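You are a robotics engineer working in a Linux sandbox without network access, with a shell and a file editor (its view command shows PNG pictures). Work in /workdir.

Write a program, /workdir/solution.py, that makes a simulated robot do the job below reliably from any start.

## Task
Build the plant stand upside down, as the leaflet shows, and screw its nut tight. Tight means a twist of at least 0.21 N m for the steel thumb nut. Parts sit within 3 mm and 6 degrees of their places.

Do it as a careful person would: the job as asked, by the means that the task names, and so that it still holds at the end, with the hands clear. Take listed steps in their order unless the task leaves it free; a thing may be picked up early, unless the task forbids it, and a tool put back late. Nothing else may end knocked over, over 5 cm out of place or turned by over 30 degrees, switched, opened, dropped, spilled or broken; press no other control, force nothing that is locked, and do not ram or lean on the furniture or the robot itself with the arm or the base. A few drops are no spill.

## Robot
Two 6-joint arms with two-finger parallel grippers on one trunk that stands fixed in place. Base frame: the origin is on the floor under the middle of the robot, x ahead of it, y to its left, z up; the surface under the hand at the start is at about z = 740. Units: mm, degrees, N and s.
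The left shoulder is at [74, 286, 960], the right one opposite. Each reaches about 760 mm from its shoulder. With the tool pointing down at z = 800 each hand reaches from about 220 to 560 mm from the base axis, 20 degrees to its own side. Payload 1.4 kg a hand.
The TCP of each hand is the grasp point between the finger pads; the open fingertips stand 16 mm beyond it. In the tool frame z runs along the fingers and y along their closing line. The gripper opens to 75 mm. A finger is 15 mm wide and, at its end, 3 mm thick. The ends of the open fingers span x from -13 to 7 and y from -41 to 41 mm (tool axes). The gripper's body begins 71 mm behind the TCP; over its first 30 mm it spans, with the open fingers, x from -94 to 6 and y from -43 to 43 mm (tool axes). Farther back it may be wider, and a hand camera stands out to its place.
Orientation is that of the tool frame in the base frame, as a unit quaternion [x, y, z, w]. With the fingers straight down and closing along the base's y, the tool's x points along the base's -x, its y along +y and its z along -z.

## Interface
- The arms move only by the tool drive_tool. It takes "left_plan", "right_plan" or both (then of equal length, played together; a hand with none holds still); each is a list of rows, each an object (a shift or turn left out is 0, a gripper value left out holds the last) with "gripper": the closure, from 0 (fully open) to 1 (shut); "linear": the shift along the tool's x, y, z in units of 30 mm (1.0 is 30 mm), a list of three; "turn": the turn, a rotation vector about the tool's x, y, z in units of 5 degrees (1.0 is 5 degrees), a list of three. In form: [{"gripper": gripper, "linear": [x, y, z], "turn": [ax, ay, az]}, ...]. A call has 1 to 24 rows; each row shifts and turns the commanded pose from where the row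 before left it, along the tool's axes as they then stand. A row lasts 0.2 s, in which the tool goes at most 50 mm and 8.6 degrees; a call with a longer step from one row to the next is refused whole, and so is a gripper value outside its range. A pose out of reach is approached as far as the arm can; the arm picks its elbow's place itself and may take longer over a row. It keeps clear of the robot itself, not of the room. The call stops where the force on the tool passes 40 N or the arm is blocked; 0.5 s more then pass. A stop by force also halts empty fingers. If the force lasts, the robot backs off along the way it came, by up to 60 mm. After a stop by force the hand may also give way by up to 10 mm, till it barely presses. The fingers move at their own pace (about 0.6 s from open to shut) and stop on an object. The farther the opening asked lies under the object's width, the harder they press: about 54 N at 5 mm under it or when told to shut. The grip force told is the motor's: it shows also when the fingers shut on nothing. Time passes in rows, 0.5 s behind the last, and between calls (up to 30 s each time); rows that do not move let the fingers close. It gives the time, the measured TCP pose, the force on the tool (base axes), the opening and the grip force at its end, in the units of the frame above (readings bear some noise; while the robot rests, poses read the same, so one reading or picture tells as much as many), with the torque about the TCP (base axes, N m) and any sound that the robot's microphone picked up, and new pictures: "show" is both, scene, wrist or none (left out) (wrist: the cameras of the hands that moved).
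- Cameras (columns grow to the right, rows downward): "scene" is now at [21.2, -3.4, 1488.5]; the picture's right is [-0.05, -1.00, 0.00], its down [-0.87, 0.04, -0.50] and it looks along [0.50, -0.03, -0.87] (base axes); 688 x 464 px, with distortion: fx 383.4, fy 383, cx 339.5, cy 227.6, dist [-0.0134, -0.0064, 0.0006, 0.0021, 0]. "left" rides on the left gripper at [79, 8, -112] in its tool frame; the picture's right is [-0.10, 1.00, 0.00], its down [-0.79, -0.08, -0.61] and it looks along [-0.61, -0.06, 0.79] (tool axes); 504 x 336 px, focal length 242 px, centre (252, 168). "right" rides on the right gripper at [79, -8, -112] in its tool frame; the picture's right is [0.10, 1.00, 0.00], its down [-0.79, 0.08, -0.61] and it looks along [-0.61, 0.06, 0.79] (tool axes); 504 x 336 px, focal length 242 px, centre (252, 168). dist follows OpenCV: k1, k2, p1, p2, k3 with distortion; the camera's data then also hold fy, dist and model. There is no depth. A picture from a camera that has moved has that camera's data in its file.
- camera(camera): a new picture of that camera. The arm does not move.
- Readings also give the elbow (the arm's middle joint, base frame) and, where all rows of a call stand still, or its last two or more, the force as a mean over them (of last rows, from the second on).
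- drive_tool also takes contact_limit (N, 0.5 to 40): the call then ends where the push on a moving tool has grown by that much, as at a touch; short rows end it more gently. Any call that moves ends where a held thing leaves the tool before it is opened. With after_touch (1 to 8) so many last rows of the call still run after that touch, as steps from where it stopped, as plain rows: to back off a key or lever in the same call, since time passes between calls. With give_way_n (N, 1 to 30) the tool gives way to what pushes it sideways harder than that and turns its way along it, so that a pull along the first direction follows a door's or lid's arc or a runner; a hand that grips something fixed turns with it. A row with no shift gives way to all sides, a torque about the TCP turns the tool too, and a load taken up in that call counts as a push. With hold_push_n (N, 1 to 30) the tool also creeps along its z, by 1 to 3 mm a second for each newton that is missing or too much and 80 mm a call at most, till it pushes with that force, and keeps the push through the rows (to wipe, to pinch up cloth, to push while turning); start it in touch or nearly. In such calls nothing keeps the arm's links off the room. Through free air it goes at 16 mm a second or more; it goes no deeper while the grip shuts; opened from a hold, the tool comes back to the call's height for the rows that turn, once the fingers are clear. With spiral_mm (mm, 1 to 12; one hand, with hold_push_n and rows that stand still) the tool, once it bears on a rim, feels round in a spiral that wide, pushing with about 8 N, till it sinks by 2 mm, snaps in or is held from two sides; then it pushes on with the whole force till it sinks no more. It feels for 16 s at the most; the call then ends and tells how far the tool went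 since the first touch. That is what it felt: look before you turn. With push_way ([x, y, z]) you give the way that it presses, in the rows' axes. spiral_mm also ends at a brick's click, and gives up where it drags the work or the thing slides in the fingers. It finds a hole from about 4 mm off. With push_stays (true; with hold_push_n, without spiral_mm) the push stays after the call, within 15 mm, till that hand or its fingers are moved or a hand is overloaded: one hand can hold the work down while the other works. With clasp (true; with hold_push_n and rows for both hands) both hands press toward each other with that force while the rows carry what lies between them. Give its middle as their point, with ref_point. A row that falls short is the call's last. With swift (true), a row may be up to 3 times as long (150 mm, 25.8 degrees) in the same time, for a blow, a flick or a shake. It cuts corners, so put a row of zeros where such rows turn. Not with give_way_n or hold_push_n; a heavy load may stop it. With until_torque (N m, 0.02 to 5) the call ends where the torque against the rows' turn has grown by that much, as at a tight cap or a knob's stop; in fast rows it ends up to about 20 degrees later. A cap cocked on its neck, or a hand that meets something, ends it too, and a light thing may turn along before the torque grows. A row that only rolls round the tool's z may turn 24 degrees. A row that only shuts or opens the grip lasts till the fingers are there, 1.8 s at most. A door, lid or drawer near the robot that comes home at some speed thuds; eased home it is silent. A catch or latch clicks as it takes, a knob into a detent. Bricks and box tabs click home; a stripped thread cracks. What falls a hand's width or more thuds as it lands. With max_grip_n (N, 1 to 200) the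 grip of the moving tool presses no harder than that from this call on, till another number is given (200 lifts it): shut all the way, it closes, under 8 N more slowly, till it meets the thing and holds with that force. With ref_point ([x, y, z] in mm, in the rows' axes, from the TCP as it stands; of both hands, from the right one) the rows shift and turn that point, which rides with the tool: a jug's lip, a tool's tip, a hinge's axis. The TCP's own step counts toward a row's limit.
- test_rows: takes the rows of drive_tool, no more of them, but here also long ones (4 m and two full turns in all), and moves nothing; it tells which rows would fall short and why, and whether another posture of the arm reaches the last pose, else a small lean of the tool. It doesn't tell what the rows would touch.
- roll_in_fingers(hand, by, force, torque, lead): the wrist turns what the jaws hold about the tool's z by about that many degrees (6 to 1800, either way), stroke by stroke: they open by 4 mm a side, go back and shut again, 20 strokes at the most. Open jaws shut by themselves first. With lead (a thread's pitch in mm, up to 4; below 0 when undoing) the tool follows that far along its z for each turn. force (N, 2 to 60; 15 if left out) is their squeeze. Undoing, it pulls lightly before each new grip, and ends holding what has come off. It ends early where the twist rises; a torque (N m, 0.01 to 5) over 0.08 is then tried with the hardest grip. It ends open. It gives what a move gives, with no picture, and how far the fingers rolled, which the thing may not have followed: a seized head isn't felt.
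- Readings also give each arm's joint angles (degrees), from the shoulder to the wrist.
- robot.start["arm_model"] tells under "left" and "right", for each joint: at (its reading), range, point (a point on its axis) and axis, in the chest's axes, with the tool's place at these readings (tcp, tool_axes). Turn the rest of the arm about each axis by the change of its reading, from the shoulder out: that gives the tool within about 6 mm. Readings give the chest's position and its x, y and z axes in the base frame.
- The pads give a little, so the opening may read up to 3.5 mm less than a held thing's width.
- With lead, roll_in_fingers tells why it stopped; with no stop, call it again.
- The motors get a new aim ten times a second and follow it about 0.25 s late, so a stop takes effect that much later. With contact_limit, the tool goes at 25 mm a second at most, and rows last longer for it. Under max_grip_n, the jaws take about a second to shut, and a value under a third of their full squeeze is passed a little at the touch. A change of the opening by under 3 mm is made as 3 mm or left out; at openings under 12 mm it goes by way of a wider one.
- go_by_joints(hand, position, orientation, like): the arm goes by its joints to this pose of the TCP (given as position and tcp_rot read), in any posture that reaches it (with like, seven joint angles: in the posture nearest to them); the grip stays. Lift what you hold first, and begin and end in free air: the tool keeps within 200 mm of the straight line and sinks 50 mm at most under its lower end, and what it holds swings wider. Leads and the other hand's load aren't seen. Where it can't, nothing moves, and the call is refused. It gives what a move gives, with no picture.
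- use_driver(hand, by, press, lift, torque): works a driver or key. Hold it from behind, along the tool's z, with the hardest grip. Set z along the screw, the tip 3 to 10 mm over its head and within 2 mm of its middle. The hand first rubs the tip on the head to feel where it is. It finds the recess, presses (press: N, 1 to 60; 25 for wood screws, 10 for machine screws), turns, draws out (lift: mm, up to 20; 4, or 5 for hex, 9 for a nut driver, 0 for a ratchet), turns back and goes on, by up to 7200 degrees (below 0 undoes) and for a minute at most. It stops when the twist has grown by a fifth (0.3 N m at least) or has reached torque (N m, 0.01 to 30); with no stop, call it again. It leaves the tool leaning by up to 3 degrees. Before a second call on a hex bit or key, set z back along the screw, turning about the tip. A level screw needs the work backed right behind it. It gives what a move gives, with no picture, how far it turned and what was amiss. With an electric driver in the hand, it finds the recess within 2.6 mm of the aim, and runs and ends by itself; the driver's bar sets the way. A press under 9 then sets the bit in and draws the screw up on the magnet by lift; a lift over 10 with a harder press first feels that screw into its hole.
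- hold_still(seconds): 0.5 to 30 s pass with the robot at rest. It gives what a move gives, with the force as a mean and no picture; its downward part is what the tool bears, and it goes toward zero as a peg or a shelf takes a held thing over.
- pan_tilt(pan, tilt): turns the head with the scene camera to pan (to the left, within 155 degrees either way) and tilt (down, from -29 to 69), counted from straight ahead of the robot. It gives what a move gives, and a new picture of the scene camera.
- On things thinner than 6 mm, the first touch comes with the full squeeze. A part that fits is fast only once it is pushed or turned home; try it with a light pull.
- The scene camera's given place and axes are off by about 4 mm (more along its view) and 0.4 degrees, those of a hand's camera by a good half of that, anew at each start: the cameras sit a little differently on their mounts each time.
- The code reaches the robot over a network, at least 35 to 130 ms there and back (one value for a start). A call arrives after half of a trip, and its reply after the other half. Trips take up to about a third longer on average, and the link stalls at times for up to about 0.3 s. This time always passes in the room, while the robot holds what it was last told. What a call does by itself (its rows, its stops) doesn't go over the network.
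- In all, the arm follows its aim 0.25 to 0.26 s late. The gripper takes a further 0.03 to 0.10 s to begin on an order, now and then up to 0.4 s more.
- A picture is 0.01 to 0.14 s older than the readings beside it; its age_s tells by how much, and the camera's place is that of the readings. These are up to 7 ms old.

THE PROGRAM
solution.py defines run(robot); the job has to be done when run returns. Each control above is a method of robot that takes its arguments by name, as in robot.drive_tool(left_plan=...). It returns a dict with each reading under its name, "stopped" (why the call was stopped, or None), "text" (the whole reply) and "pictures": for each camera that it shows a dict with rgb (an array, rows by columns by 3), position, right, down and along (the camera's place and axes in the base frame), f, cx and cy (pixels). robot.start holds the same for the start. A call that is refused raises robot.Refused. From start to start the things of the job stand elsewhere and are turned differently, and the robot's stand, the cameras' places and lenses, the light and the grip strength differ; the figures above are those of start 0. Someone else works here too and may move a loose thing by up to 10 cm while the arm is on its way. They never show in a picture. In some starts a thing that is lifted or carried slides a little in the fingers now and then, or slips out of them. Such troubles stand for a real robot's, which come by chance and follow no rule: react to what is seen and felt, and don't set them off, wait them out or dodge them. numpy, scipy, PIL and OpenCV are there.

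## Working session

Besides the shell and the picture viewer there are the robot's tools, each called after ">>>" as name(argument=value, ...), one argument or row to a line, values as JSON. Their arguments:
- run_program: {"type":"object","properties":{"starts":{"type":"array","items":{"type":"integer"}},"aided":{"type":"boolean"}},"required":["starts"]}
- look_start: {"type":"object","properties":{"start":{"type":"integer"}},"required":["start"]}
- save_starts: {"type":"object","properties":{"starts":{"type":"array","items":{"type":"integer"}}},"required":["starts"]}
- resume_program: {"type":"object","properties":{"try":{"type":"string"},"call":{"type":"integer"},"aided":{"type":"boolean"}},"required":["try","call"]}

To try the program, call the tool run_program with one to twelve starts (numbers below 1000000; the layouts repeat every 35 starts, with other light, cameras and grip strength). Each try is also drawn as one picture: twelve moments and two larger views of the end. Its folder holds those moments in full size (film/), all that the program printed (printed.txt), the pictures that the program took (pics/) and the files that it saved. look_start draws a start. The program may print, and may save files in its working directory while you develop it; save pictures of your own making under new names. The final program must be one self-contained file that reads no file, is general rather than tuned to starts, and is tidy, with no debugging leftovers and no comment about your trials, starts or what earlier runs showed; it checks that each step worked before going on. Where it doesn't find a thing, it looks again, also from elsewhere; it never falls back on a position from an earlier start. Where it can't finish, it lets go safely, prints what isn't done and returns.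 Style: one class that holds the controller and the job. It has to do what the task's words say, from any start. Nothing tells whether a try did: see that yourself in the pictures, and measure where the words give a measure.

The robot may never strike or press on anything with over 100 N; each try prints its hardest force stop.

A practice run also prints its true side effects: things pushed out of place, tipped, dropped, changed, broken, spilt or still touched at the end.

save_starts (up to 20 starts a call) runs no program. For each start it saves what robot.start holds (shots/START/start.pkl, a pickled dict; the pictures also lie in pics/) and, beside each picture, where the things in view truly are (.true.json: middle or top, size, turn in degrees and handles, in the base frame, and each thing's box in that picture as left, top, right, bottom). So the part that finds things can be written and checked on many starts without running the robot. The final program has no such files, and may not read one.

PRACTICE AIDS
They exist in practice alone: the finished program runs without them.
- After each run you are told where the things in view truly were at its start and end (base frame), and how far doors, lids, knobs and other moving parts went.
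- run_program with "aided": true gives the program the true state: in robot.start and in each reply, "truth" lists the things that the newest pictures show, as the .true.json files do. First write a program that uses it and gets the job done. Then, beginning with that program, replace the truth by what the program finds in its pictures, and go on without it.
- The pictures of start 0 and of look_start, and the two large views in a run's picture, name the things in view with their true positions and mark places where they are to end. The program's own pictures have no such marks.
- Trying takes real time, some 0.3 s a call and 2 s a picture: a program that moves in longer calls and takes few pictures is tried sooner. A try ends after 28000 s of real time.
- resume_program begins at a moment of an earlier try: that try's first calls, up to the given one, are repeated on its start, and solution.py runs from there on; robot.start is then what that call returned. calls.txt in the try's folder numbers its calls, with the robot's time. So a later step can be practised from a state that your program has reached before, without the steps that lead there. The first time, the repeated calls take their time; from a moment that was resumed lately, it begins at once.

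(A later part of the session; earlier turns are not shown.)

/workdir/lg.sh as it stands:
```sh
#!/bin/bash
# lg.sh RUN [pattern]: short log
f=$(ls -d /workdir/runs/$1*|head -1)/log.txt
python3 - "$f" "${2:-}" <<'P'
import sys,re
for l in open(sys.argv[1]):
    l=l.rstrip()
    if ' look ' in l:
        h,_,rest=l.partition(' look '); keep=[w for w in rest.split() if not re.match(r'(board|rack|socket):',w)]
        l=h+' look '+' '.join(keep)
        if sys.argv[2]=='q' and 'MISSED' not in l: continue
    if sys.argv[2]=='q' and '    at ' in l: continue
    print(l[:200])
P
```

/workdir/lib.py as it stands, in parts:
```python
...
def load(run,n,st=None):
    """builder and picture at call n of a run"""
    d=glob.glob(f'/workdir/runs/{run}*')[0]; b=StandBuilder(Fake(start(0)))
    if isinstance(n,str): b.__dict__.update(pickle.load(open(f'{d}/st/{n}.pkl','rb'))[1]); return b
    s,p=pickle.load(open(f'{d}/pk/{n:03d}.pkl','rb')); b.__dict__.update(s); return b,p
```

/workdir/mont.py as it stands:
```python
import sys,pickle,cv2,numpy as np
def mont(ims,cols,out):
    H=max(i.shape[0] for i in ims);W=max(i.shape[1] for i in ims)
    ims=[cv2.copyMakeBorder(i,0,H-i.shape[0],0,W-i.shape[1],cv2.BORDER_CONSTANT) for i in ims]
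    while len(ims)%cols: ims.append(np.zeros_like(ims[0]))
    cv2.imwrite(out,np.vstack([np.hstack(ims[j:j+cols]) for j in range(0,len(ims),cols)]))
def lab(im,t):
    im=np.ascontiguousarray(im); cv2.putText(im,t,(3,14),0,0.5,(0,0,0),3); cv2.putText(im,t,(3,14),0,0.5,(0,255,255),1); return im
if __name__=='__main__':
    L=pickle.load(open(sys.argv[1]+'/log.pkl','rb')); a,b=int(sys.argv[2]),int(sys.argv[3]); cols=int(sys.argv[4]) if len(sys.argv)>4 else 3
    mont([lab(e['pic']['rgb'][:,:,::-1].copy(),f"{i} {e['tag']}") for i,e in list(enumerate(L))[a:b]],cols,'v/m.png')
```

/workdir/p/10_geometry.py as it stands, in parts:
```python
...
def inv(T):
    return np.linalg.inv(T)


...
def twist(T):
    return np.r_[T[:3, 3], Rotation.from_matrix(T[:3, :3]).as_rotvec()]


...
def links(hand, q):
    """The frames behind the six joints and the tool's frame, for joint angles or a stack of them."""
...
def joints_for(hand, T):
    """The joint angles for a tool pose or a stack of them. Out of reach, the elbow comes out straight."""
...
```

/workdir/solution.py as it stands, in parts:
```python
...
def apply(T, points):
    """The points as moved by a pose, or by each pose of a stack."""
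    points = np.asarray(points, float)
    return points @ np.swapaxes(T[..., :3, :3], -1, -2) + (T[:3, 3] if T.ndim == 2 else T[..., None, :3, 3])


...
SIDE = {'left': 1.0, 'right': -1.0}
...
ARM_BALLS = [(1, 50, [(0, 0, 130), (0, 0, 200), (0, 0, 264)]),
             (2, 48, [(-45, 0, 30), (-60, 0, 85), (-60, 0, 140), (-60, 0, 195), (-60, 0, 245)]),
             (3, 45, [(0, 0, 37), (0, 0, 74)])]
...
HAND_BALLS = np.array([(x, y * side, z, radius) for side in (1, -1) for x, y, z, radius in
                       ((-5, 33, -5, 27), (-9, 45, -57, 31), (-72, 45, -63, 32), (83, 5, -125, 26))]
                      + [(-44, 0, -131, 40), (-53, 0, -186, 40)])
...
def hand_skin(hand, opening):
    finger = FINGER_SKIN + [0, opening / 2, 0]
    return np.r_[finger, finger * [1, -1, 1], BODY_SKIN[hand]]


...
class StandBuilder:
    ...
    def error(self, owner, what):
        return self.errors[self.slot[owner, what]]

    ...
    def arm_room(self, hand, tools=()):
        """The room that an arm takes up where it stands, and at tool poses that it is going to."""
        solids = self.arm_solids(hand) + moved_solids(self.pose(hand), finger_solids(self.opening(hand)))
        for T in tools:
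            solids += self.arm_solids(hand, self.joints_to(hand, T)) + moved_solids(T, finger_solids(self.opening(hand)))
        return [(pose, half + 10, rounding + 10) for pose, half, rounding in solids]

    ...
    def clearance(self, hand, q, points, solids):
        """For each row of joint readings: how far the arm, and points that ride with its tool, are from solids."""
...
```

```bash
cd /workdir; export OMP_NUM_THREADS=1 OPENBLAS_NUM_THREADS=1
cat > k2.py <<'E'
from lib import *
def sends(run):
    out=[]
    with open(glob.glob(f'/workdir/runs/{run}*')[0]+'/sends.pkl','rb') as f:
        while True:
            try: out.append(pickle.load(f))
            except EOFError: return out
if __name__=='__main__':
    np.set_printoptions(precision=1)
    for s in sends(sys.argv[1]):
        if int(sys.argv[2])<=s['n']<=int(sys.argv[3]):
            h=s['hand']; T=links(h,s['q'])[6]; W=links(h,s['want'])[6]
            print(s['n'],h[0],'ok' if s['ok'] else 'NO','q',s['q'],'short',s['want']-s['q'],'dp',(T-W)[:3,3],'F',s['F'],'gap',s['gap'], 'trim',s['info']['trim'] if s['info'] else '')
E
python k2.py 031_start72 403 460; sed -n 312,335p runs/031_start72/log.txt | cut -c1-330
```

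```text
405 r ok q [-43.8  11.   85.8  83.4  91.9   3.8] short [-0.1 -0.5  0.6 -0.4 -0.  -0. ] dp [ 1.1 -0.2  0.1] F [-2.0, 3.8, -3.3] gap 74.9 trim [-0.1  0.2 -0.1 -0.  -0.3 -0.3]
406 l NO q [ 40.2  37.   53.4  84.9  72.3 -98.8] short [0. 0. 0. 0. 0. 0.] dp [0. 0. 0.] F [0.2, -0.1, 1.4] gap 47.8 trim 
407 l ok q [42.1 27.8 75.2 60.4 88.8 -1.6] short [ 0.2  1.4 -3.4  0.6 -0.1  0.3] dp [-6.9  8.7 -6.4] F [5.1, -4.4, 3.4] gap 47.8 trim [-0.   1.3 -1.5  1.4  0.1 -0.2]
408 r ok q [-43.8  11.   85.8  83.4  91.9   3.8] short [-0.1 -0.5  0.7 -0.4  0.  -0. ] dp [ 1.3 -0.3  0.4] F [0.3, 0.6, -1.0] gap 74.9 trim 
409 r ok q [  4.3   9.  117.6  31.5  24.6 -26.1] short [ 0.1  0.5 -0.2 -0.2 -0.2  0.4] dp [-0.7 -1.2  0.9] F [1.8, -0.2, 0.8] gap 74.9 trim [-0.2  0.   0.1 -0.2 -0.2 -0.3]
412 l ok q [42.3 29.2 78.1 55.9 88.8 -1.6] short [-0.   0.7 -2.  -0.4 -0.1  0.3] dp [-7.1  7.  -4.4] F [0.3, 0.3, 1.2] gap 47.8 trim [ 0.1  1.5 -1.5  1.5  0.1 -0.1]
413 l ok q [ 43.   33.5  70.8  71.1 103.5  78.7] short [-0.3  1.2 -2.6  0.3 -0.1 -0. ] dp [-8.   4.7 -3.3] F [1.0, -0.2, 0.2] gap 47.8 trim [ 0.1  1.5 -1.5  1.4  0.1  0. ]
416 l ok q [ 42.8  33.4  71.   70.9 103.5  78.8] short [-0.2  1.3 -2.8  0.6 -0.  -0. ] dp [-7.6  5.1 -3.3] F [0.4, -0.3, 0.7] gap 47.8 trim [ 0.1  1.5 -1.5  1.5  0.1  0. ]
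417 l ok q [ 42.9  33.5  71.   71.  103.5  78.8] short [-0.3  1.2 -2.8  0.5 -0.1  0. ] dp [-8.2  4.6 -3.9] F [-3.8, 3.9, -0.7] gap 47.8 trim [ 0.   1.5 -1.5  1.5  0.1  0. ]
418 l ok q [ 42.7  33.5  71.   70.9 103.5  78.7] short [-0.1  1.3 -2.8  0.6 -0.1  0.1] dp [-7.2  5.7 -3.9] F [0.2, -0.9, 0.7] gap 47.8 trim [-0.1  1.5 -1.5  1.5  0.1  0. ]
419 l ok q [ 42.7  33.4  71.1  70.9 103.5  78.7] short [-0.1  1.3 -2.9  0.6 -0.1  0.1] dp [-7.1  6.  -3.9] F [-1.0, 0.2, -0.1] gap 47.8 trim [-0.1  1.5 -1.5  1.5  0.1  0. ]
420 l ok q [ 42.7  33.6  70.7  70.  103.4  79.2] short [-0.1  1.2 -2.5  1.5  0.  -0.4] dp [-3.1  1.6 -2.7] F [0.4, -1.6, 0.4] gap 28.9 trim 
421 l ok q [42.5 30.6 75.9 58.8 98.2 38.3] short [-0.   0.7 -2.   1.2  0.1 -0.3] dp [-2.7  1.6 -4.1] F [1.7, -3.6, 1.7] gap 28.9 trim [-0.1  1.5 -1.5  1.5  0.1  0.1]
422 l ok q [42.  29.1 78.5 54.3 88.7 -1.1] short [ 0.2  0.9 -2.3  1.3  0.1 -0.1] dp [-2.3  4.  -4.1] F [1.6, -3.5, 1.2] gap 28.9 trim [-0.1  1.5 -1.5  1.5  0.1  0.1]
423 l ok q [ 41.5  30.4  76.4  58.4  78.9 -40.7] short [ 0.5  0.8 -2.3  1.4  0.2  0.1] dp [-0.4  5.1 -4.4] F [-1.7, 0.0, -0.4] gap 28.9 trim [-0.1  1.5 -1.5  1.5  0.1  0.1]
424 l ok q [ 41.4  33.4  71.4  69.   73.6 -81.1] short [ 0.5  1.2 -2.9  2.   0.3 -0.3] dp [-0.6  4.4 -4.1] F [-0.9, -0.6, 0.2] gap 28.9 trim [-0.1  1.5 -1.5  1.5  0.1  0.1]
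425 l ok q [ 41.2  33.7  70.8  69.4  73.5 -81.5] short [ 0.6  1.  -2.4  1.7  0.3  0.1] dp [ 0.9  4.5 -3.6] F [8.5, -7.4, 2.2] gap 28.9 trim [-0.1  1.5 -1.5  1.5  0.1  0.1]
426 l ok q [ 40.9  32.5  72.7  67.9  73.1 -81.6] short [ 0.3  1.2 -1.9  1.5  0.5  0.1] dp [-0.2  1.5  0.1] F [3.8, -4.8, 3.7] gap 28.9 trim [-0.1  1.5 -1.5  1.5  0.1  0.1]
427 l ok q [ 41.   32.5  72.7  67.7  72.9 -81.7] short [ 0.2  1.2 -1.9  1.6  0.6  0.2] dp [-0.6  0.   0.4] F [0.5, -1.7, -0.1] gap 43.7 trim 
428 l ok q [ 42.6  32.8  72.1  70.  102.7  78.8] short [ 0.1  2.  -3.9  1.5  0.7 -0. ] dp [-7.9  5.  -3.5] F [-5.3, 4.8, -2.2] gap 43.9 trim [-0.1  1.5 -1.5  1.5  0.1  0.1]
431 l ok q [ 42.6  32.7  72.4  69.6 103.2  78.7] short [-0.1  1.7 -3.6  1.8  0.3  0.1] dp [-6.3  3.7 -4. ] F [-2.4, 2.1, -0.5] gap 43.9 trim [-0.   1.5 -1.5  1.5  0.4  0.1]
432 l ok q [ 42.5  32.7  72.4  69.7 103.1  78.8] short [-0.   1.7 -3.6  1.7  0.4 -0. ] dp [-6.1  4.  -4. ] F [-0.3, -0.7, 0.3] gap 43.9 trim [-0.1  1.5 -1.5  1.5  0.5  0.1]
433 l ok q [ 42.5  32.7  72.4  69.7 103.1  78.8] short [ 0.   1.7 -3.6  1.7  0.4 -0. ] dp [-6.1  4.1 -4. ] F [-0.1, -0.8, -0.1] gap 43.9 trim [-0.1  1.5 -1.5  1.5  0.7  0.1]
434 l ok q [ 42.6  32.9  71.9  70.1 103.9  79. ] short [-0.1  1.5 -3.1  1.3 -0.4 -0.3] dp [-4.9  5.  -3.4] F [-2.8, 3.6, -2.6] gap 43.9 trim [-0.1  1.5 -1.5  1.5  0.8  0.1]
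435 l ok q [ 42.5  32.8  71.9  69.  103.8  79.2] short [-0.1  1.5 -3.1  2.3 -0.3 -0.4] dp [-1.3  1.8 -2.8] F [-1.1, 0.9, -0.2] gap 29.1 trim 
436 l ok q [42.2 29.8 77.1 58.3 98.  38.3] short [ 0.2  1.1 -2.6  1.7  0.4 -0.2] dp [-2.9  2.6 -3.8] F [1.9, -3.7, 2.7] gap 29.1 trim [-0.2  1.5 -1.5  1.5  0.7 -0. ]
437 l ok q [42.  28.8 79.  54.  88.6 -1. ] short [ 0.2  0.9 -2.3  1.4  0.2 -0.3] dp [-2.4  3.4 -4.1] F [-0.2, -1.7, -0.1] gap 29.1 trim [-0.2  1.5 -1.5  1.5  0.7 -0. ]
438 l ok q [ 41.7  30.   76.9  58.3  79.  -40.3] short [ 0.2  0.9 -2.3  1.3  0.1 -0.3] dp [-2.3  3.8 -4.3] F [-1.1, -0.8, -0.8] gap 29.1 trim [-0.2  1.5 -1.5  1.5  0.7 -0. ]
439 l ok q [ 41.5  33.   71.8  69.3  73.6 -81.1] short [ 0.3  1.3 -2.9  1.6  0.3 -0.3] dp [-2.7  4.4 -3.9] F [0.4, -1.5, 1.2] gap 29.1 trim [-0.2  1.5 -1.5  1.5  0.7 -0. ]
440 l ok q [ 41.4  33.4  71.2  69.6  73.5 -81.3] short [ 0.4  0.9 -2.2  1.3  0.4 -0.1] dp [-1.6  3.6 -3.8] F [4.9, -4.7, 1.0] gap 29.1 trim [-0.2  1.5 -1.5  1.5  0.7 -0. ]
441 l ok q [ 41.4  32.5  72.7  68.7  73.5 -81.6] short [ 0.1  0.9 -1.5  0.9 -0.1  0.3] dp [-0.8  1.9 -0.1] F [-2.2, 0.6, 0.5] gap 29.1 trim [-0.2  1.5 -1.5  1.5  0.7 -0. ]
442 l ok q [ 41.1  32.3  74.   68.6  73.4 -81.5] short [ 0.4  1.2 -2.8  0.9  0.   0.2] dp [-3.8  7.1 -4.6] F [1.6, -1.6, -0.5] gap 43.9 trim 
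443 l ok q [ 42.7  33.   71.8  70.7 104.   78.6] short [-0.1  1.3 -3.   0.6 -0.6  0.1] dp [-6.5  7.6 -4.2] F [2.8, -2.2, 0.5] gap 43.9 trim [-0.2  1.5 -1.5  1.5  0.7 -0. ]
446 l ok q [ 42.8  32.9  72.   70.8 103.9  79.3] short [ 0.   1.1 -2.8  0.5 -0.5 -0.3] dp [-5.8  7.6 -4.9] F [3.9, -2.2, 0.5] gap 43.9 trim [-0.1  1.5 -1.5  1.5  0.5  0. ]
447 l ok q [ 43.   32.9  72.   70.8 103.9  79.4] short [-0.1  1.1 -2.9  0.4 -0.5 -0.3] dp [-6.6  7.1 -4.9] F [1.8, -0.9, 0.4] gap 43.9 trim [-0.1  1.5 -1.5  1.5  0.4 -0.1]
448 l ok q [ 43.   32.9  72.   70.8 103.7  79.2] short [-0.1  1.1 -2.8  0.5 -0.3 -0.2] dp [-7.2  6.4 -5. ] F [5.4, -4.7, 2.0] gap 43.9 trim [-0.1  1.5 -1.5  1.5  0.2 -0.2]
449 l ok q [ 42.9  32.9  72.1  70.7 103.7  79.3] short [-0.1  1.1 -2.9  0.5 -0.3 -0.3] dp [-6.9  6.7 -5.1] F [2.3, -2.0, 0.4] gap 43.9 trim [-0.1  1.5 -1.5  1.5  0.1 -0.2]
450 l ok q [ 43.1  32.9  71.9  70.  103.8  79.3] short [-0.2  1.2 -2.7  1.2 -0.4 -0.3] dp [-4.3  3.5 -3.8] F [2.7, -2.6, 0.4] gap 28.6 trim 
451 l ok q [42.8 29.7 77.5 58.6 98.6 38.4] short [-0.1  0.9 -2.6  1.2 -0.2 -0.1] dp [-4.7  3.9 -5.4] F [1.0, -3.1, 1.5] gap 28.3 trim [-0.1  1.5 -1.5  1.5  0.1 -0.3]
452 l ok q [42.4 28.4 79.7 54.1 89.  -1.3] short [ 0.1  1.  -2.6  1.1 -0.2  0.4] dp [-3.5  5.7 -5.2] F [0.5, -3.0, 0.9] gap 28.3 trim [-0.1  1.5 -1.5  1.5  0.1 -0.3]
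453 l ok q [ 42.1  29.7  77.6  58.3  79.5 -40.6] short [ 0.2  0.8 -2.5  1.1 -0.4  0.3] dp [-2.3  6.  -5.6] F [-0.4, -0.5, 0.7] gap 28.3 trim [-0.1  1.5 -1.5  1.5  0.1 -0.3]
454 l ok q [ 41.8  32.9  72.4  69.2  74.2 -81.6] short [ 0.3  1.  -2.9  1.5 -0.3  0.5] dp [-1.5  6.2 -5.6] F [-3.0, 1.3, 0.8] gap 28.3 trim [-0.1  1.5 -1.5  1.5  0.1 -0.3]
455 l ok q [ 42.   32.7  72.5  68.8  74.3 -81.6] short [ 0.2  1.2 -3.   1.8 -0.4  0.6] dp [-1.3  4.8 -4.7] F [8.0, -6.2, 1.6] gap 28.3 trim [-0.1  1.5 -1.5  1.5  0.1 -0.3]
456 l ok q [ 41.7  31.3  74.6  67.4  74.3 -81.9] short [ 0.2  1.4 -2.1  1.4 -0.1  0.2] dp [-0.5  3.   0.7] F [5.9, -5.9, 3.0] gap 28.3 trim [-0.1  1.5 -1.5  1.5  0.1 -0.3]
457 l ok q [ 41.6  31.2  75.2  67.7  74.2 -82. ] short [ 0.4  1.5 -2.7  1.1  0.   0.3] dp [-2.6  6.5 -1.6] F [1.5, -2.0, 1.5] gap 44.5 trim 
458 l ok q [ 43.1  32.7  72.3  70.9 103.2  78.8] short [-0.2  1.4 -3.1  0.3  0.2  0.3] dp [-9.6  6.8 -4. ] F [-3.3, 3.5, -1.8] gap 44.5 trim [-0.1  1.5 -1.5  1.5  0.1 -0.3]
[399 660s]    at [-0.2 -0.3 -8.5 -0.1 -0.1 -0.1] want [ 0.1 -0.  -9.6] push 0.5
[403 664s] look left doubt 0.4 board:0.77/25/4 rack:0.77/267/1 top:0.64/44/1 cleat:0.90/23/0 pillar:0.75/87/1 leg1:0.73/85/1 leg2:0.81/101/0 leg3:0.73/180/2 leg4:0.69/115/1 plate:0.78/122/2 nut:0.69/73/0 
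[404 664s] look right doubt 0.3 board:0.92/44/0 rack:0.79/198/1 socket:0.89/70/0 top:0.57/218/2 cleat:0.95/130/1 pillar:0.85/89/0 leg1:0.86/60/0 leg2:0.76/99/2 leg3:0.78/53/0 leg4:0.88/99/1 plate:0.75/76/2 nut:0.85/56/0 
[404 664s] nut seated at [-0.   0.1  0.1]
[404 664s] MARK nut_done
   [406] drive_tool: left hand out of reach, approached as far as the arm can: row 1 (row 1: the arm can't take that pose from this posture; short by 0.0 mm and 4.0 degrees)
[410 681s] look left doubt 0.5 board:0.81/69/1 rack:0.73/126/1 top:0.43/43/0 WIDE-top:0.42/44/0 cleat:0.87/93/1 pillar:0.75/104/0 leg1:0.65/204/6 leg2:0.70/29/1 leg3:0.71/207/5 leg4:0.89/26/0 plate:0.77/139/3 nut:0.81/83/0 
[411 681s] look right doubt 0.4 board:0.92/22/1 socket:0.83/58/2 cleat:0.96/13/1 pillar:0.61/72/1 leg1:0.73/131/2 leg2:0.72/136/3 leg3:0.87/26/1 leg4:0.92/91/1 plate:0.73/55/0 nut:0.76/43/0 
[414 687s] look left doubt 0.3 board:0.88/63/1 rack:0.78/135/1 socket:0.78/20/0 top:0.60/44/0 cleat:0.81/63/5 pillar:0.69/112/1 leg1:0.67/210/12 leg2:0.68/195/37 WIDE-leg2:0.72/195/4 leg3:0.91/49/1 plate:0.75/153/4 nut:0.82/96/4 
[415 687s] look right doubt 0.3 board:0.93/22/0 socket:0.85/61/0 cleat:0.99/12/0 pillar:0.58/76/0 leg1:0.73/132/1 leg2:0.28/133/2 WIDE-leg2:0.70/134/5 leg3:0.86/18/0 leg4:0.91/91/1 plate:0.69/52/0 nut:0.80/28/1 
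[425 702s] stroke [-0.09, -0.02, 0.02, 0.02] push 1.5 idle 0.05
[427 705s] nut at [-0.4  0.   7.5] top [381.5  10.7 752.7] 179.4051843343023
[429 710s] look left doubt 0.3 board:0.82/64/2 rack:0.81/125/8 socket:0.73/22/1 top:0.55/39/1 cleat:0.83/76/2 pillar:0.68/117/0 leg1:0.69/213/7 leg2:0.72/201/36 WIDE-leg2:0.75/201/5 leg3:0.89/45/1 plate:0.74/151/1 nut:0.84/96/3 
[430 710s] look right doubt 0.3 board:0.92/22/0 socket:0.85/63/0 cleat:0.97/12/0 pillar:0.59/78/0 leg1:0.73/130/1 leg2:0.26/132/5 WIDE-leg2:0.71/137/5 leg3:0.88/15/0 leg4:0.92/91/1 plate:0.71/49/0 nut:0.76/27/1 
[440 726s] stroke [0.02, -0.02, 0.0, 0.01] push 1.5 idle 0.05
[442 728s] nut at [-0.4 -0.1  7.1] top [380.6  11.7 752.7] 178.73654633584158
[444 733s] look left doubt 0.4 board:0.86/64/1 rack:0.76/107/1 socket:0.72/26/1 top:0.43/29/7 cleat:0.34/49/4 WIDE-cleat:0.80/46/7 pillar:0.27/101/5 WIDE-pillar:0.42/222/9 leg1:0.59/213/56 WIDE-leg1:0.69/208/6 leg2:0.71/179/29 WIDE-leg2:0.73/179/7 leg3:0.79/50/6 leg4:0.93/16/8 plate:0.72/155/127 WIDE-plate:0.75/151/6 nut:0.76/90
[445 733s] look right doubt 0.3 board:0.92/22/0 socket:0.84/66/0 pillar:0.53/81/16 WIDE-pillar:0.57/86/5 leg1:0.71/127/9 leg2:0.29/114/10 WIDE-leg2:0.80/124/5 leg3:0.68/13/2 leg4:0.85/99/2 plate:0.72/46/1 nut:0.75/31/10 
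[455 749s] stroke [0.0, 0.01, 0.01, -0.02] push 1.5 idle 0.05
[457 751s] nut at [ 0.1 -3.3  6.4] top [377.9  10.7 752.7] 176.9058074003917
[459 756s] look left doubt 0.4 board:0.82/59/1 rack:0.72/123/1 socket:0.79/17/0 top:0.36/41/4 WIDE-top:0.52/40/1 cleat:0.83/88/5 pillar:0.40/107/33 WIDE-pillar:0.45/217/7 leg1:0.70/224/1 leg2:0.68/188/34 WIDE-leg2:0.70/188/4 leg3:0.88/36/1 leg4:0.95/17/0 plate:0.74/153/0 nut:0.82/96/2 MISSED pillar,top
[460 756s] look right doubt 0.3 board:0.91/22/0 socket:0.83/71/0 pillar:0.69/82/1 leg1:0.77/125/12 leg2:0.33/114/7 WIDE-leg2:0.84/125/4 leg3:0.76/16/2 leg4:0.87/103/2 plate:0.74/48/0 nut:0.72/26/1 MISSED top
[470 772s] stroke [-0.02, 0.02, 0.03, -0.04] push 1.5 idle 0.05
[472 774s] nut at [ 0.2 -3.2  6. ] top [375.6  11.1 752.7] 174.94748877956465
```

```bash
cd /workdir; export OMP_NUM_THREADS=1 OPENBLAS_NUM_THREADS=1
cat > k3.py <<'E'
from k2 import *
np.set_printoptions(precision=1)
S=[s for s in sends(sys.argv[1]) if s['hand']==sys.argv[2]]
for s in S:
    if int(sys.argv[3])<=s['n']<=int(sys.argv[4]):
        h=s['hand']; M=links(h,s['q'])[6]; qa=joints_for(h,s['aim']); d=twist(inv(M)@s['aim'])
        print(s['n'],'ok' if s['ok'] else 'NO','q',s['q'],'aim-q',qa-s['q'],'aim in tool',d[:3],np.degrees(d[3:]))
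E
python k3.py 031_start72 left 385 419; python k3.py 031_start72 left 555 570;  python k3.py 031_start74 right 10 45; grep -n "40[0-6]" runs/031_start72/calls.txt | head -12
```

```text
385 ok q [42.6 29.4 73.7 57.6 87.5 -5.5] aim-q [0.4 1.2 0.2 0.  0.4 0.1] aim in tool [ 4.3 -1.8  8.8] [-0.1  1.5  0.2]
386 ok q [42.5 29.4 72.7 59.2 87.7 -5.5] aim-q [-0.2  0.  -1.3  0.  -0.1 -0.4] aim in tool [-6.8  2.2 -4.5] [-0.1 -1.3  0.2]
389 ok q [42.7 29.5 68.  63.3 87.6 -5.6] aim-q [-0.1  0.6 -0.7 -0.1 -0.1 -0.1] aim in tool [-2.8  0.6  1.8] [ 0.1 -0.2  0. ]
391 ok q [ 46.9  33.1  60.5  79.8  86.3 -91.3] aim-q [ 0.1  0.7 -0.6 -0.2  0.2 -0.4] aim in tool [0.1 3.3 2.4] [-0.1  0.2  0.5]
395 ok q [ 41.4  36.1  61.   80.4  73.1 -97.2] aim-q [-0.2  0.8 -0.7  0.2 -0.1 -0.5] aim in tool [2.4 1.8 1.9] [ 0.2 -0.1  0.2]
398 ok q [ 41.1  36.4  63.9  78.   72.2 -97.7] aim-q [-0.1  0.6 -0.7  0.3  0.1 -0.2] aim in tool [1.6 1.3 1.2] [0.2 0.1 0.1]
399 ok q [ 41.1  36.1  64.4  77.6  72.3 -97.8] aim-q [-0.1  0.4 -0.2 -0.5  0.  -0.2] aim in tool [1.9 2.7 2. ] [-0.3  0.1  0.1]
400 ok q [ 41.   36.3  64.2  77.8  72.2 -97.9] aim-q [-0.2  0.3 -0.3 -0.1 -0.1 -0.4] aim in tool [1.8 1.5 0.8] [-0.1 -0.1  0.2]
401 ok q [ 41.   36.4  63.9  78.1  72.2 -97.9] aim-q [-0.2  0.3  0.1 -0.4 -0.1 -0.3] aim in tool [2.  1.2 1.6] [-0.1 -0.1  0.2]
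402 ok q [ 40.1  36.9  53.6  85.6  72.2 -98.8] aim-q [-0.1  2.7 -4.3  4.3 -0.  -0.4] aim in tool [ 1.  -3.5  1.1] [ 2.5 -0.4 -0.6]
406 NO q [ 40.2  37.   53.4  84.9  72.3 -98.8] aim-q [-0.3  2.6 -4.1  5.1 -0.1 -0.3] aim in tool [ 0.9 -7.7  0.9] [ 3.3 -0.6 -1. ]
407 ok q [42.1 27.8 75.2 60.4 88.8 -1.6] aim-q [ 0.4  2.5 -4.7  1.9  0.3  0.3] aim in tool [-11.6  -2.2  -0.6] [-0.2 -0.2  0.1]
412 ok q [42.3 29.2 78.1 55.9 88.8 -1.6] aim-q [ 0.3  2.4 -3.3  0.9  0.3  0.3] aim in tool [-8.3 -1.6  4.9] [-0.2  0.2 -0. ]
413 ok q [ 43.   33.5  70.8  71.1 103.5  78.7] aim-q [ 0.1  2.9 -4.3  1.9  0.2  0.2] aim in tool [-1.4 -8.7  2.3] [-0.5 -0.1 -0. ]
416 ok q [ 42.8  33.4  71.   70.9 103.5  78.8] aim-q [ 0.   3.  -4.5  2.2  0.3  0.2] aim in tool [-1.9 -7.9  2.4] [-0.8 -0.2 -0. ]
417 ok q [ 42.9  33.5  71.   71.  103.5  78.8] aim-q [-0.2  2.9 -4.4  2.2  0.3  0.2] aim in tool [-3.1 -7.8  2.1] [-0.7 -0.2 -0.2]
418 ok q [ 42.7  33.5  71.   70.9 103.5  78.7] aim-q [-0.   2.9 -4.5  2.2  0.3  0.2] aim in tool [-2.2 -7.9  1.9] [-0.7 -0.1 -0.1]
419 ok q [ 42.7  33.4  71.1  70.9 103.5  78.7] aim-q [-0.   3.  -4.6  2.3  0.3  0.3] aim in tool [-2.1 -8.1  1.9] [-0.7 -0.1 -0.1]
555 ok q [ 44.2  29.5  77.3  68.  103.7  80.5] aim-q [-0.2  2.6 -4.   2.9  0.1 -0.6] aim in tool [-2.4 -3.2  0.9] [-1.5  0.1  0.8]
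556 ok q [44.2 26.2 82.7 56.8 98.6 39.8] aim-q [-0.6  3.  -3.9  3.1 -0.1 -1.1] aim in tool [-3.9  2.3  4.7] [-1.5  1.7  0.9]
557 ok q [43.8 24.8 85.  52.1 89.1  0.3] aim-q [-0.7  3.1 -4.   3.2 -0.1 -1.1] aim in tool [-2.6  5.6  4.1] [-0.1  2.2  0.3]
558 ok q [ 43.3  26.   83.2  56.   79.3 -39.5] aim-q [-0.6  3.4 -4.4  3.4 -0.  -0.5] aim in tool [0.8 6.1 3.8] [ 1.3  1.8 -0.4]
559 ok q [ 43.   28.7  78.8  66.3  73.6 -80.1] aim-q [-0.4  3.8 -5.1  3.9  0.2 -0.7] aim in tool [3.8 5.3 2.9] [ 2.3  0.6 -0.4]
560 ok q [ 43.1  28.8  78.6  66.5  73.6 -80.1] aim-q [-0.5  3.2 -5.2  3.5  0.1 -0.8] aim in tool [ 2.6  7.8 -1. ] [ 1.3  0.4 -0.1]
561 ok q [ 42.9  26.9  81.4  64.2  73.  -80.5] aim-q [-0.4  3.2 -4.   3.6  0.5 -0.4] aim in tool [5.3 2.2 3. ] [ 2.4  0.9 -0.8]
562 NO q [ 43.1  27.   81.3  64.   73.  -80.5] aim-q [-0.6  3.2 -4.   3.8  0.4 -0.4] aim in tool [6.5 1.4 2.4] [ 2.5  0.9 -1. ]
563 ok q [ 43.6  29.1  78.9  67.6 103.2  78.7] aim-q [ 0.4  3.4 -6.1  3.6  0.6  0.9] aim in tool [ -1.6 -10.8  -3.2] [-0.9 -0.4 -0.3]
566 ok q [ 43.6  29.4  78.6  68.1 103.7  79.7] aim-q [ 0.7  3.1 -5.8  3.2  0.4  0.6] aim in tool [  1.3 -11.6  -4.5] [-0.4 -0.2  0.2]
567 ok q [ 43.8  29.4  78.5  68.1 103.7  79.9] aim-q [ 0.7  3.  -5.7  3.2  0.3  0.7] aim in tool [  1.3 -11.6  -4.6] [-0.4 -0.2  0.1]
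568 ok q [ 44.   29.3  78.5  68.2 103.7  80.1] aim-q [ 0.7  3.1 -5.7  3.1  0.3  0.7] aim in tool [  1.3 -12.   -4.2] [-0.3 -0.2  0.1]
569 ok q [ 44.2  29.4  78.5  68.2 103.6  80.1] aim-q [ 0.5  3.1 -5.7  3.1  0.3  0.7] aim in tool [  0.3 -11.5  -4. ] [-0.4 -0.2 -0.1]
570 ok q [ 44.2  29.3  78.4  67.3 103.5  80.1] aim-q [ 0.6  3.1 -5.6  4.   0.4  0.7] aim in tool [ 1.3 -7.5 -3.2] [-1.4 -0.2  0.2]
11 ok q [18.8  4.8 91.1 72.4 78.2 23.1] aim-q [ 0.2  0.2 -0.5  0.2 -0.1  0.1] aim in tool [-0.5  2.3 -0.8] [-0.2 -0.  -0.1]
13 ok q [ 51.6  20.6  86.8  75.4 114.9  88.3] aim-q [ 0.1 -0.1 -0.2  0.6  0.2  0.2] aim in tool [-0.6 -1.5 -1.4] [ 0.3 -0.2 -0. ]
15 ok q [  6.8  22.4  84.   77.1  63.2 -74.2] aim-q [-0.2  0.2 -0.6  0.3 -0.3 -0.3] aim in tool [-0.4 -1.2 -1.8] [ 0.1 -0.3 -0.1]
17 NO q [-33.8  14.9  83.9  87.5  86.8  -5.4] aim-q [-5.8 -1.  -1.6  3.1  3.3  9.5] aim in tool [ 12.9 -26.9 -13.4] [ 2.6  0.5 15.2]
37 ok q [ 55.7  26.9 114.4  -3.  122.7  34.2] aim-q [-0.1  0.8  0.1 -1.  -0.8 -0.2] aim in tool [3.9 1.7 3.5] [-0.7  0.4 -0.1]
236:236 401.0 s drive_tool
237:237 403.1 s drive_tool
238:238 405.5 s drive_tool
400:400 661.4 s drive_tool
401:401 662.8 s drive_tool
402:402 664.2 s drive_tool
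403:403 664.3 s camera
404:404 664.5 s camera
405:405 668.0 s drive_tool
406:406 669.9 s drive_tool
```

```bash
cd /workdir; export OMP_NUM_THREADS=1 OPENBLAS_NUM_THREADS=1
cat > k4.py <<'E'
from k2 import *
S=sends('031_start73'); last={}
b=load('031_start73','leg2_gate')
def balls(h,q):
    f=links(h,q); return np.r_[apply(f[6],HAND_BALLS[:,:3]),*[apply(f[l],c) for l,_,c in ARM_BALLS]], np.r_[HAND_BALLS[:,3],*[[r]*len(c) for _,r,c in ARM_BALLS]]
for s in S:
    last[s['hand']]=s
    if s['n'] in(146,150,151,152,187,190,199,216,217,242,248,260):
        (a,ra),(c,rc)=balls('right',last['right']['q']),balls('left',last['left']['q'])
        d=np.linalg.norm(a[:,None]-c,axis=2)-ra[:,None]-rc; i,j=np.unravel_index(d.argmin(),d.shape)
        b.joints={h:last[h]['q'] for h in SIDE}
        cl=b.clearance('right',b.joints['right'][None],hand_skin('right',13),b.arm_room('left'))
        print(s['n'],s['ok'],'balls',d.min().round(1),i,j,'mine',cl,b.error('left','base')[:3],b.error('right','base')[:3],b.error('left','offset'),b.error('right','offset'))
E
python k4.py; ls *.py | tr '\n' ' '; ls runs/019* runs/020* runs/021*; sed -n 1,60p runs/020*/solution.py | head -5; tail -50 runs/020*/solution.py
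```

```text
150 False balls 22.0 19 6 mine [15.37] [ 1.65  7.17 -1.91] [-9.52 -2.64  0.77] [-0.32  0.21 -0.52  0.26 -2.46  0.09] [-0.68 -0.48 -0.08 -2.32 -3.07  6.02]
151 False balls 22.0 19 6 mine [15.36] [ 1.65  7.17 -1.91] [-9.52 -2.64  0.77] [-0.32  0.21 -0.52  0.26 -2.46  0.09] [-0.68 -0.48 -0.08 -2.32 -3.07  6.02]
152 False balls 21.6 19 6 mine [15.01] [ 1.65  7.17 -1.91] [-9.52 -2.64  0.77] [-0.32  0.21 -0.52  0.26 -2.46  0.09] [-0.68 -0.48 -0.08 -2.32 -3.07  6.02]
187 False balls 20.2 1 4 mine [16.63] [ 1.65  7.17 -1.91] [-9.52 -2.64  0.77] [-0.32  0.21 -0.52  0.26 -2.46  0.09] [-0.68 -0.48 -0.08 -2.32 -3.07  6.02]
190 False balls 20.2 1 4 mine [16.51] [ 1.65  7.17 -1.91] [-9.52 -2.64  0.77] [-0.32  0.21 -0.52  0.26 -2.46  0.09] [-0.68 -0.48 -0.08 -2.32 -3.07  6.02]
199 False balls 21.7 19 6 mine [15.01] [ 1.65  7.17 -1.91] [-9.52 -2.64  0.77] [-0.32  0.21 -0.52  0.26 -2.46  0.09] [-0.68 -0.48 -0.08 -2.32 -3.07  6.02]
216 False balls 25.1 1 4 mine [18.98] [ 1.65  7.17 -1.91] [-9.52 -2.64  0.77] [-0.32  0.21 -0.52  0.26 -2.46  0.09] [-0.68 -0.48 -0.08 -2.32 -3.07  6.02]
217 False balls 25.1 1 4 mine [19.01] [ 1.65  7.17 -1.91] [-9.52 -2.64  0.77] [-0.32  0.21 -0.52  0.26 -2.46  0.09] [-0.68 -0.48 -0.08 -2.32 -3.07  6.02]
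242 False balls 25.3 1 4 mine [18.86] [ 1.65  7.17 -1.91] [-9.52 -2.64  0.77] [-0.32  0.21 -0.52  0.26 -2.46  0.09] [-0.68 -0.48 -0.08 -2.32 -3.07  6.02]
248 False balls 18.7 1 4 mine [16.24] [ 1.65  7.17 -1.91] [-9.52 -2.64  0.77] [-0.32  0.21 -0.52  0.26 -2.46  0.09] [-0.68 -0.48 -0.08 -2.32 -3.07  6.02]
260 False balls 23.0 19 6 mine [16.26] [ 1.65  7.17 -1.91] [-9.52 -2.64  0.77] [-0.32  0.21 -0.52  0.26 -2.46  0.09] [-0.68 -0.48 -0.08 -2.32 -3.07  6.02]
c1.py c2.py c3.py c4.py c5.py c6.py c7.py cal.py dev.py e1.py e2.py e3.py ed.py f1.py g1.py g2.py h1.py h2.py job.py k0.py k1.py k2.py k3.py k4.py l1.py lib.py mont.py n1.py o1.py o2.py o3.py o4.py ov.py plot.py s1.py s2.py s3.py shapefit.py solution.py t1.py t2.py t3.py t4.py t5.py t6.py t7.py t8.py truth.py x1.py x2.py x3.py x4.py x5.py x6.py x7.py zo.py zoom.py runs/019_start44:
calls.txt
film
film.png
log.txt
pics
printed.txt
solution.py

runs/020_start44:
calls.txt
film
film.png
log.txt
oracle.pkl
pics
printed.txt
solution.py

runs/021_start36:
calls.txt
film
film.png
log.txt
ov
pics
pk
printed.txt
sends.pkl
solution.py
st
"""Builds the plant stand upside down and screws its nut tight.

The parts are found by colour and measured by fitting their outlines to the edges in the pictures.
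One Kalman filter holds the parts' places together with the errors of the arms and the cameras.
Poses are 4 x 4 matrices in mm. Angles are degrees, except in twists (shift, then rotation vector).
        s.say('take',name,h,f'lean {180-tilt(G):.0f}',G[:3,3]); ok=super().take(name,h,G,w); s.say(' took',ok,f'gap {s.opening(h)}',tw(inv(G)@inv(s.local[name])) if ok else ''); return ok
    def move_stand(s,T):
        s.say('move stand',s.pose('top')[:3,3],f"{heading(s.pose('top')):.0f} ->",T[:3,3],f'{heading(T):.0f}'); super().move_stand(T); s.say(' stand at',s.pose('top')[:3,3],f"{heading(s.pose('top')):.0f}")
    def enter(s,name,seat,gate,*a):
        s.trace=(name,seat,gate); ok=super().enter(name,seat,gate,*a); s.say('enter',name,ok); return ok
    def drive(s,h,path,free=True,push=0.,**k):
        s.info=dict(free=free,push=np.ravel(push)[-1],load=s.load(h),trim=s.trim[h].copy()); return super().drive(h,path,free,push,**k)
    def let_go(s,*a): s.trace=None; return super().let_go(*a)
    def send(s,h,rows,travel,**k):
        push=round(float(getattr(s,'info',{}).get('push',0)),1); aim=s.aim[h]; ok=super().send(h,rows,travel,**k); r=s.reply
        with open('sends.pkl','ab') as f: pickle.dump(dict(n=s.robot.n,hand=h,aim=aim,ok=ok,k=k,q=s.joints[h],want=s.wanted[h],way=s.way[h],F=r[h+'_ft_force'],M=r[h+'_ft_torque'],held=s.held(h),clock=r['clock'],gap=s.opening(h),info=s.__dict__.pop('info',None)),f)
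        if getattr(s,'trace',None) and s.parent[s.trace[0]]==h:
            name,seat,gate=s.trace; at=inv(s.pose(SEATS[kind_of(name)][0])@seat@shift(z=gate))
            s.say('   at',tw(at@s.pose(name)),'want',tw(at@s.goal(h)@s.local[name])[:3],'push',push)
        return ok
def run(robot):
    if RESUME:
        b=Dev(Counted(type('R',(),{'start':pickle.load(open('/workdir/shots/0/start.pkl','rb')),'Refused':0})()))
        n,d=pickle.load(open(RESUME,'rb')); b.__dict__.update(d); b.robot=Counted(robot); b.robot.n=n; b.trace=None
    else: b=Dev(Counted(robot))
    t=time.time()
    try: MAIN(b)
    except KeyboardInterrupt: pass
    except Exception: LOG.write(traceback.format_exc()); print(traceback.format_exc()[-500:])
    b.say('END',b.fitted); print('fitted',b.fitted,f'real {time.time()-t:.0f}s cpu {time.process_time():.0f}s')
def MAIN(b): b.build()
import re
def MAIN(b):
    r=b.robot.r; rng=np.random.default_rng(1); data=[]; t=time.time()
    while time.time()-t<420:
        h='left' if rng.uniform()<.6 else 'right'; s=SIDE[h]
        lean=rng.uniform(0,90)*rng.uniform(.3,1); bearing=rng.normal(0,55); roll=rng.choice([0,180,rng.uniform(-180,180)],p=[.45,.1,.45])+rng.normal(0,20)
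        R=rz(bearing)@ry(-lean)@DOWN@rz(roll)
        p=np.array([rng.uniform(60,300),s*rng.uniform(-120,560),rng.uniform(755,960)])
        T=shift(*p)@R
        d=unit(np.array([1,s*rng.normal(0,.3),rng.uniform(-.1,.5)]))
        S=shift(*(p+d*rng.uniform(120,200)))@R
        poses=np.r_[S[None],[S@motion(twist(inv(S)@T)*k/22) for k in range(1,23)]]
        q=joints_for(h,poses); ok=joint_room(q)>4
        n=len(ok) if ok.all() else int(np.argmin(ok))
        if n<8: continue
        poses=poses[:n]
        if joint_room(joints_for(h,between(b.aim[h],S,30,10))).min()<3: continue
        out=[];P=b.aim[h]
        for X in poses:
            st=twist(inv(P)@X); out.append({'linear':list(st[:3]/30),'turn':list(np.degrees(st[3:])/5)}); P=X
        try: txt=r.test_rows(**{h+'_plan':out})['text']
        except r.Refused as e: txt='REFUSED '+str(e)
        data.append((h,poses,txt))
    pickle.dump(data,open('oracle.pkl','wb')); print(len(data))
```

```bash
cd /workdir; python - <<'E'
import pickle,re,collections
d=pickle.load(open('runs/020_start44/oracle.pkl','rb'))
c=collections.Counter(re.sub(r'[\d.]+','N',t)[:260] for _,_,t in d)
for k,v in c.most_common(8): print(v,repr(k))
E
./lg.sh 031_start72 | sed -n '/take leg3/,/leg3 seated/p' | cut -c1-210 | head -120
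```

```text
1749 'every row is in reach'
64 "left hand would fall short: row N, N, N, N, N, N, N, N, N, N, N, N, N, N, N, N, N, N, N, N, N, N, N (row N: the arm would meet the robot's body; short by N mm and N degrees; no clear posture reaches the last pose from here)"
43 "left hand would fall short: row N, N, N, N, N, N, N, N (row N: the arm would meet the robot's body; short by N mm and N degrees; no clear posture reaches the last pose from here)"
40 "right hand would fall short: row N, N, N, N, N, N, N, N, N, N, N, N, N, N, N, N, N, N, N, N, N, N, N (row N: the arm would meet the robot's body; short by N mm and N degrees; no clear posture reaches the last pose from here)"
39 "left hand would fall short: row N, N, N, N, N, N (row N: the arm would meet the robot's body; short by N mm and N degrees; no clear posture reaches the last pose from here)"
39 'right hand would fall short: row N, N, N, N, N, N, N, N, N, N, N, N, N, N, N, N, N, N, N, N, N, N, N (row N: the arm would meet the other arm; short by N mm and N degrees; no clear posture reaches the last pose from here)'
38 "left hand would fall short: row N, N, N, N, N, N, N, N, N, N, N, N (row N: the arm would meet the robot's body; short by N mm and N degrees; no clear posture reaches the last pose from here)"
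34 "left hand would fall short: row N, N, N, N, N, N, N, N, N (row N: the arm would meet the robot's body; short by N mm and N degrees; no clear posture reaches the last pose from here)"
[195 336s] take leg3 right lean 22 [23.3  0.  39. ]
[198 341s] look right doubt 0.3 leg3:0.81/228/1 leg4:0.61/177/6
[200 342s] look right doubt 0.3 leg3:0.78/209/1 leg4:0.58/174/1
[203 346s]  took True gap 13.3 [-0.3 -0.  -0.3  0.  -0.1  0. ]
[205 348s] look right doubt 0.3 leg3:0.57/175/8 leg4:0.65/228/1
[205 348s] MARK leg3_held
[208 356s] look right doubt 0.4 top:0.77/31/0 pillar:0.96/71/0 leg1:0.79/164/8 leg3:0.73/176/2 plate:0.86/83/0
[211 363s] look left doubt 0.4 top:0.80/52/1 pillar:0.85/128/2 leg1:0.65/150/9 leg2:0.73/109/3 leg3:0.80/127/12 leg4:0.69/68/0 plate:0.90/12/1
[211 363s] MARK leg3_gate
[212 365s]    at [-0.7  1.9  3.1  0.   0.6  0.1] want [ 0.5 -0.1  5.9] push 0.0
[213 365s] look right doubt 0.4 top:0.76/38/0 pillar:0.89/115/1 leg1:0.75/216/4 leg3:0.66/165/3 plate:0.85/71/0
[214 365s] look left doubt 0.4 top:0.80/52/1 pillar:0.81/122/0 leg1:0.64/150/3 leg2:0.70/108/2 leg3:0.74/124/7 leg4:0.70/68/0 plate:0.92/12/0
[215 368s]    at [-0.1  2.3 -1.1  0.6 -0.5  0.1] want [ 0.4 -0.  -5. ] push 1.5
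[216 370s]    at [ 0.1  2.4 -1.1  0.4 -0.3 -0. ] want [-0.1  2.2 -4.1] push 2.5
[217 373s]    at [ 1.4  0.3 -1.2  0.4 -0.5  0.1] want [ 0.4 -0.  -5. ] push 1.5
[218 375s]    at [ 0.8  0.2 -1.3  0.   0.1 -0. ] want [ 1.4  0.3 -4.2] push 2.5
[219 376s]    at [ 1.7  0.7  8.9  0.3 -0.3 -0. ] want [ 0.5 -0.   6. ] push 0.0
[220 376s] look right doubt 0.4 top:0.74/35/0 pillar:0.93/102/5 leg1:0.77/205/4 leg3:0.67/170/3 plate:0.85/73/0
[221 376s] look left doubt 0.4 top:0.79/53/1 pillar:0.84/129/0 leg1:0.67/150/6 leg2:0.76/110/2 leg3:0.74/124/11 leg4:0.75/68/0 plate:0.92/12/0
[222 379s]    at [-0.2  0.2 -1.3  0.5 -0.2 -0. ] want [ 0.  -0.4 -5. ] push 1.5
[223 381s]    at [-0.5  0.2 -1.1  0.3  0.1 -0. ] want [-0.2  0.2 -4.3] push 2.5
[224 384s]    at [ 0.9 -1.6 -1.2  0.5 -0.2 -0.1] want [ 0.5 -0.8 -4.9] push 1.5
[225 386s]    at [ 1.1 -1.5 -0.6  0.3 -0.1 -0.1] want [ 0.9 -1.6 -4.2] push 2.5
[226 387s]    at [-2.7  0.5  4.6  0.1  0.3  0.1] want [ 0.5 -0.   6. ] push 0.0
[227 387s] look right doubt 0.4 top:0.78/40/0 pillar:0.90/118/4 leg1:0.79/203/5 leg3:0.67/168/3 plate:0.85/73/0
[228 387s] look left doubt 0.4 top:0.80/52/0 pillar:0.81/123/0 leg1:0.66/148/6 leg2:0.74/108/2 leg3:0.75/125/16 leg4:0.72/68/0 plate:0.92/12/0
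[229 390s]    at [ 0.9  0.3 -1.   0.3 -0.9 -0.1] want [ 0.  -0.5 -5. ] push 1.5
[230 392s]    at [ 0.5  0.5 -1.1  0.  -0.4  0.1] want [ 0.9  0.2 -4. ] push 2.5
[231 394s]    at [ 0.1 -0.2 -0.4  0.3 -0.7 -0. ] want [-0.8 -0.9 -5. ] push 1.5
[232 396s]    at [ 0.2 -0.1 -1.4 -0.2 -0.2 -0. ] want [ 0.1 -0.3 -3.4] push 2.5
[233 398s]    at [ 1.4  0.7  5.7 -0.2 -0.2 -0. ] want [ 0.5 -0.1  6. ] push 0.0
[234 398s] look right doubt 0.4 top:0.70/35/0 pillar:0.90/109/0 leg1:0.75/202/2 leg3:0.67/168/3 plate:0.86/75/0
[235 398s] look left doubt 0.4 top:0.81/52/0 pillar:0.83/125/1 leg1:0.65/149/6 leg2:0.77/108/1 leg3:0.74/124/11 leg4:0.71/68/0 plate:0.93/12/0
[236 401s]    at [-0.5 -1.7 -1.  -0.1 -0.5  0.1] want [-1.2 -0.9 -5. ] push 1.5
[237 403s]    at [-0.6 -1.1 -0.8 -0.1 -0.3  0.3] want [-0.5 -1.7 -4. ] push 2.5
[238 406s]    at [ 3.1  0.3 -1.2  0.  -0.6  0.2] want [ 2.4 -0.5 -5. ] push 1.5
[239 408s]    at [ 3.3  0.8 -0.8 -0.1 -0.3  0.2] want [ 3.1  0.3 -4.2] push 2.5
[240 408s]    at [ 1.   0.7  5.3 -0.2 -0.1  0.2] want [ 0.5 -0.   6. ] push 0.0
[241 408s] look right doubt 0.4 top:0.80/35/0 pillar:0.90/108/0 leg1:0.79/206/2 leg3:0.70/168/3 plate:0.85/74/0
[242 408s] look left doubt 0.4 top:0.80/52/1 pillar:0.83/124/1 leg1:0.62/148/8 leg2:0.74/107/1 leg3:0.74/125/11 leg4:0.72/68/0 plate:0.92/12/0
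[243 412s]    at [-1.7  1.2 -0.8  0.4 -0.6 -0.1] want [-1.6  0.3 -5. ] push 1.5
[244 414s]    at [-2.   1.2 -0.7  0.  -0.1 -0.1] want [-1.6  1.1 -3.8] push 2.5
[245 416s]    at [ 1.1  2.5 -1.   0.3 -0.5 -0.1] want [ 1.6  1.5 -4.9] push 1.5
[246 418s]    at [ 0.9  2.5 -0.9  0.2 -0.3 -0.1] want [ 1.1  2.5 -4. ] push 2.5
[246 418s] enter leg3 False
[247 420s]    at [ 1.3  2.2 22.5  0.4 -0.6 -0.1] want [ 1.1  2.2 20. ] push 0.0
[249 425s]    at [ 0.2  1.1 29.  -0.1 -0.1 -0.1] want [ 0. -0. 28.] push 0.0
[250 425s] look right doubt 0.4 top:0.72/25/0 pillar:0.96/68/2 leg1:0.81/160/3 leg3:0.78/147/4 plate:0.87/82/0
[252 431s] look left doubt 0.4 top:0.84/39/3 pillar:0.88/95/1 leg1:0.70/95/5 leg2:0.83/118/5 leg3:0.76/99/3 leg4:0.68/68/0
[252 431s] MARK leg3_gate
[253 433s]    at [ 0.6  0.9  5.9 -0.   0.2 -0.3] want [ 0.4 -0.1  5.9] push 0.0
[254 433s] look right doubt 0.3 top:0.82/36/2 pillar:0.89/109/0 leg1:0.77/206/2 leg3:0.71/160/3 plate:0.86/75/0
[255 433s] look left doubt 0.4 top:0.83/39/1 pillar:0.89/87/1 leg1:0.69/93/3 leg2:0.83/118/1 leg3:0.73/97/6
[256 436s]    at [-0.5 -1.5 -9.6 -0.3  0.5  0. ] want [ 0.4 -0.1 -5. ] push 1.5
[256 436s] enter leg3 True
[257 437s]    at [ -0.1  -0.9 -21.4  -0.1   0.4  -0. ] want [  0.   -0.1 -17.7] push 0.5
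[258 439s]    at [  0.6  -0.7 -40.5   0.1   0.1   0. ] want [  0.   -0.1 -40.8] push 0.5
[259 441s]    at [  0.1  -0.5 -40.7   0.4   0.    0.1] want [  0.   -0.  -41.5] push 2.0
[263 445s] look right doubt 0.4 top:0.68/53/0 pillar:0.93/171/6 leg1:0.80/235/1 leg2:0.96/18/2 leg3:0.91/119/5 plate:0.85/62/0
[264 445s] look left doubt 0.4 top:0.86/39/2 pillar:0.89/93/1 leg1:0.74/97/10 leg2:0.84/120/1 leg3:0.69/149/17 leg4:0.65/36/0
[264 445s] leg3 seated at [-0.6 -0.3 -0.9]
```

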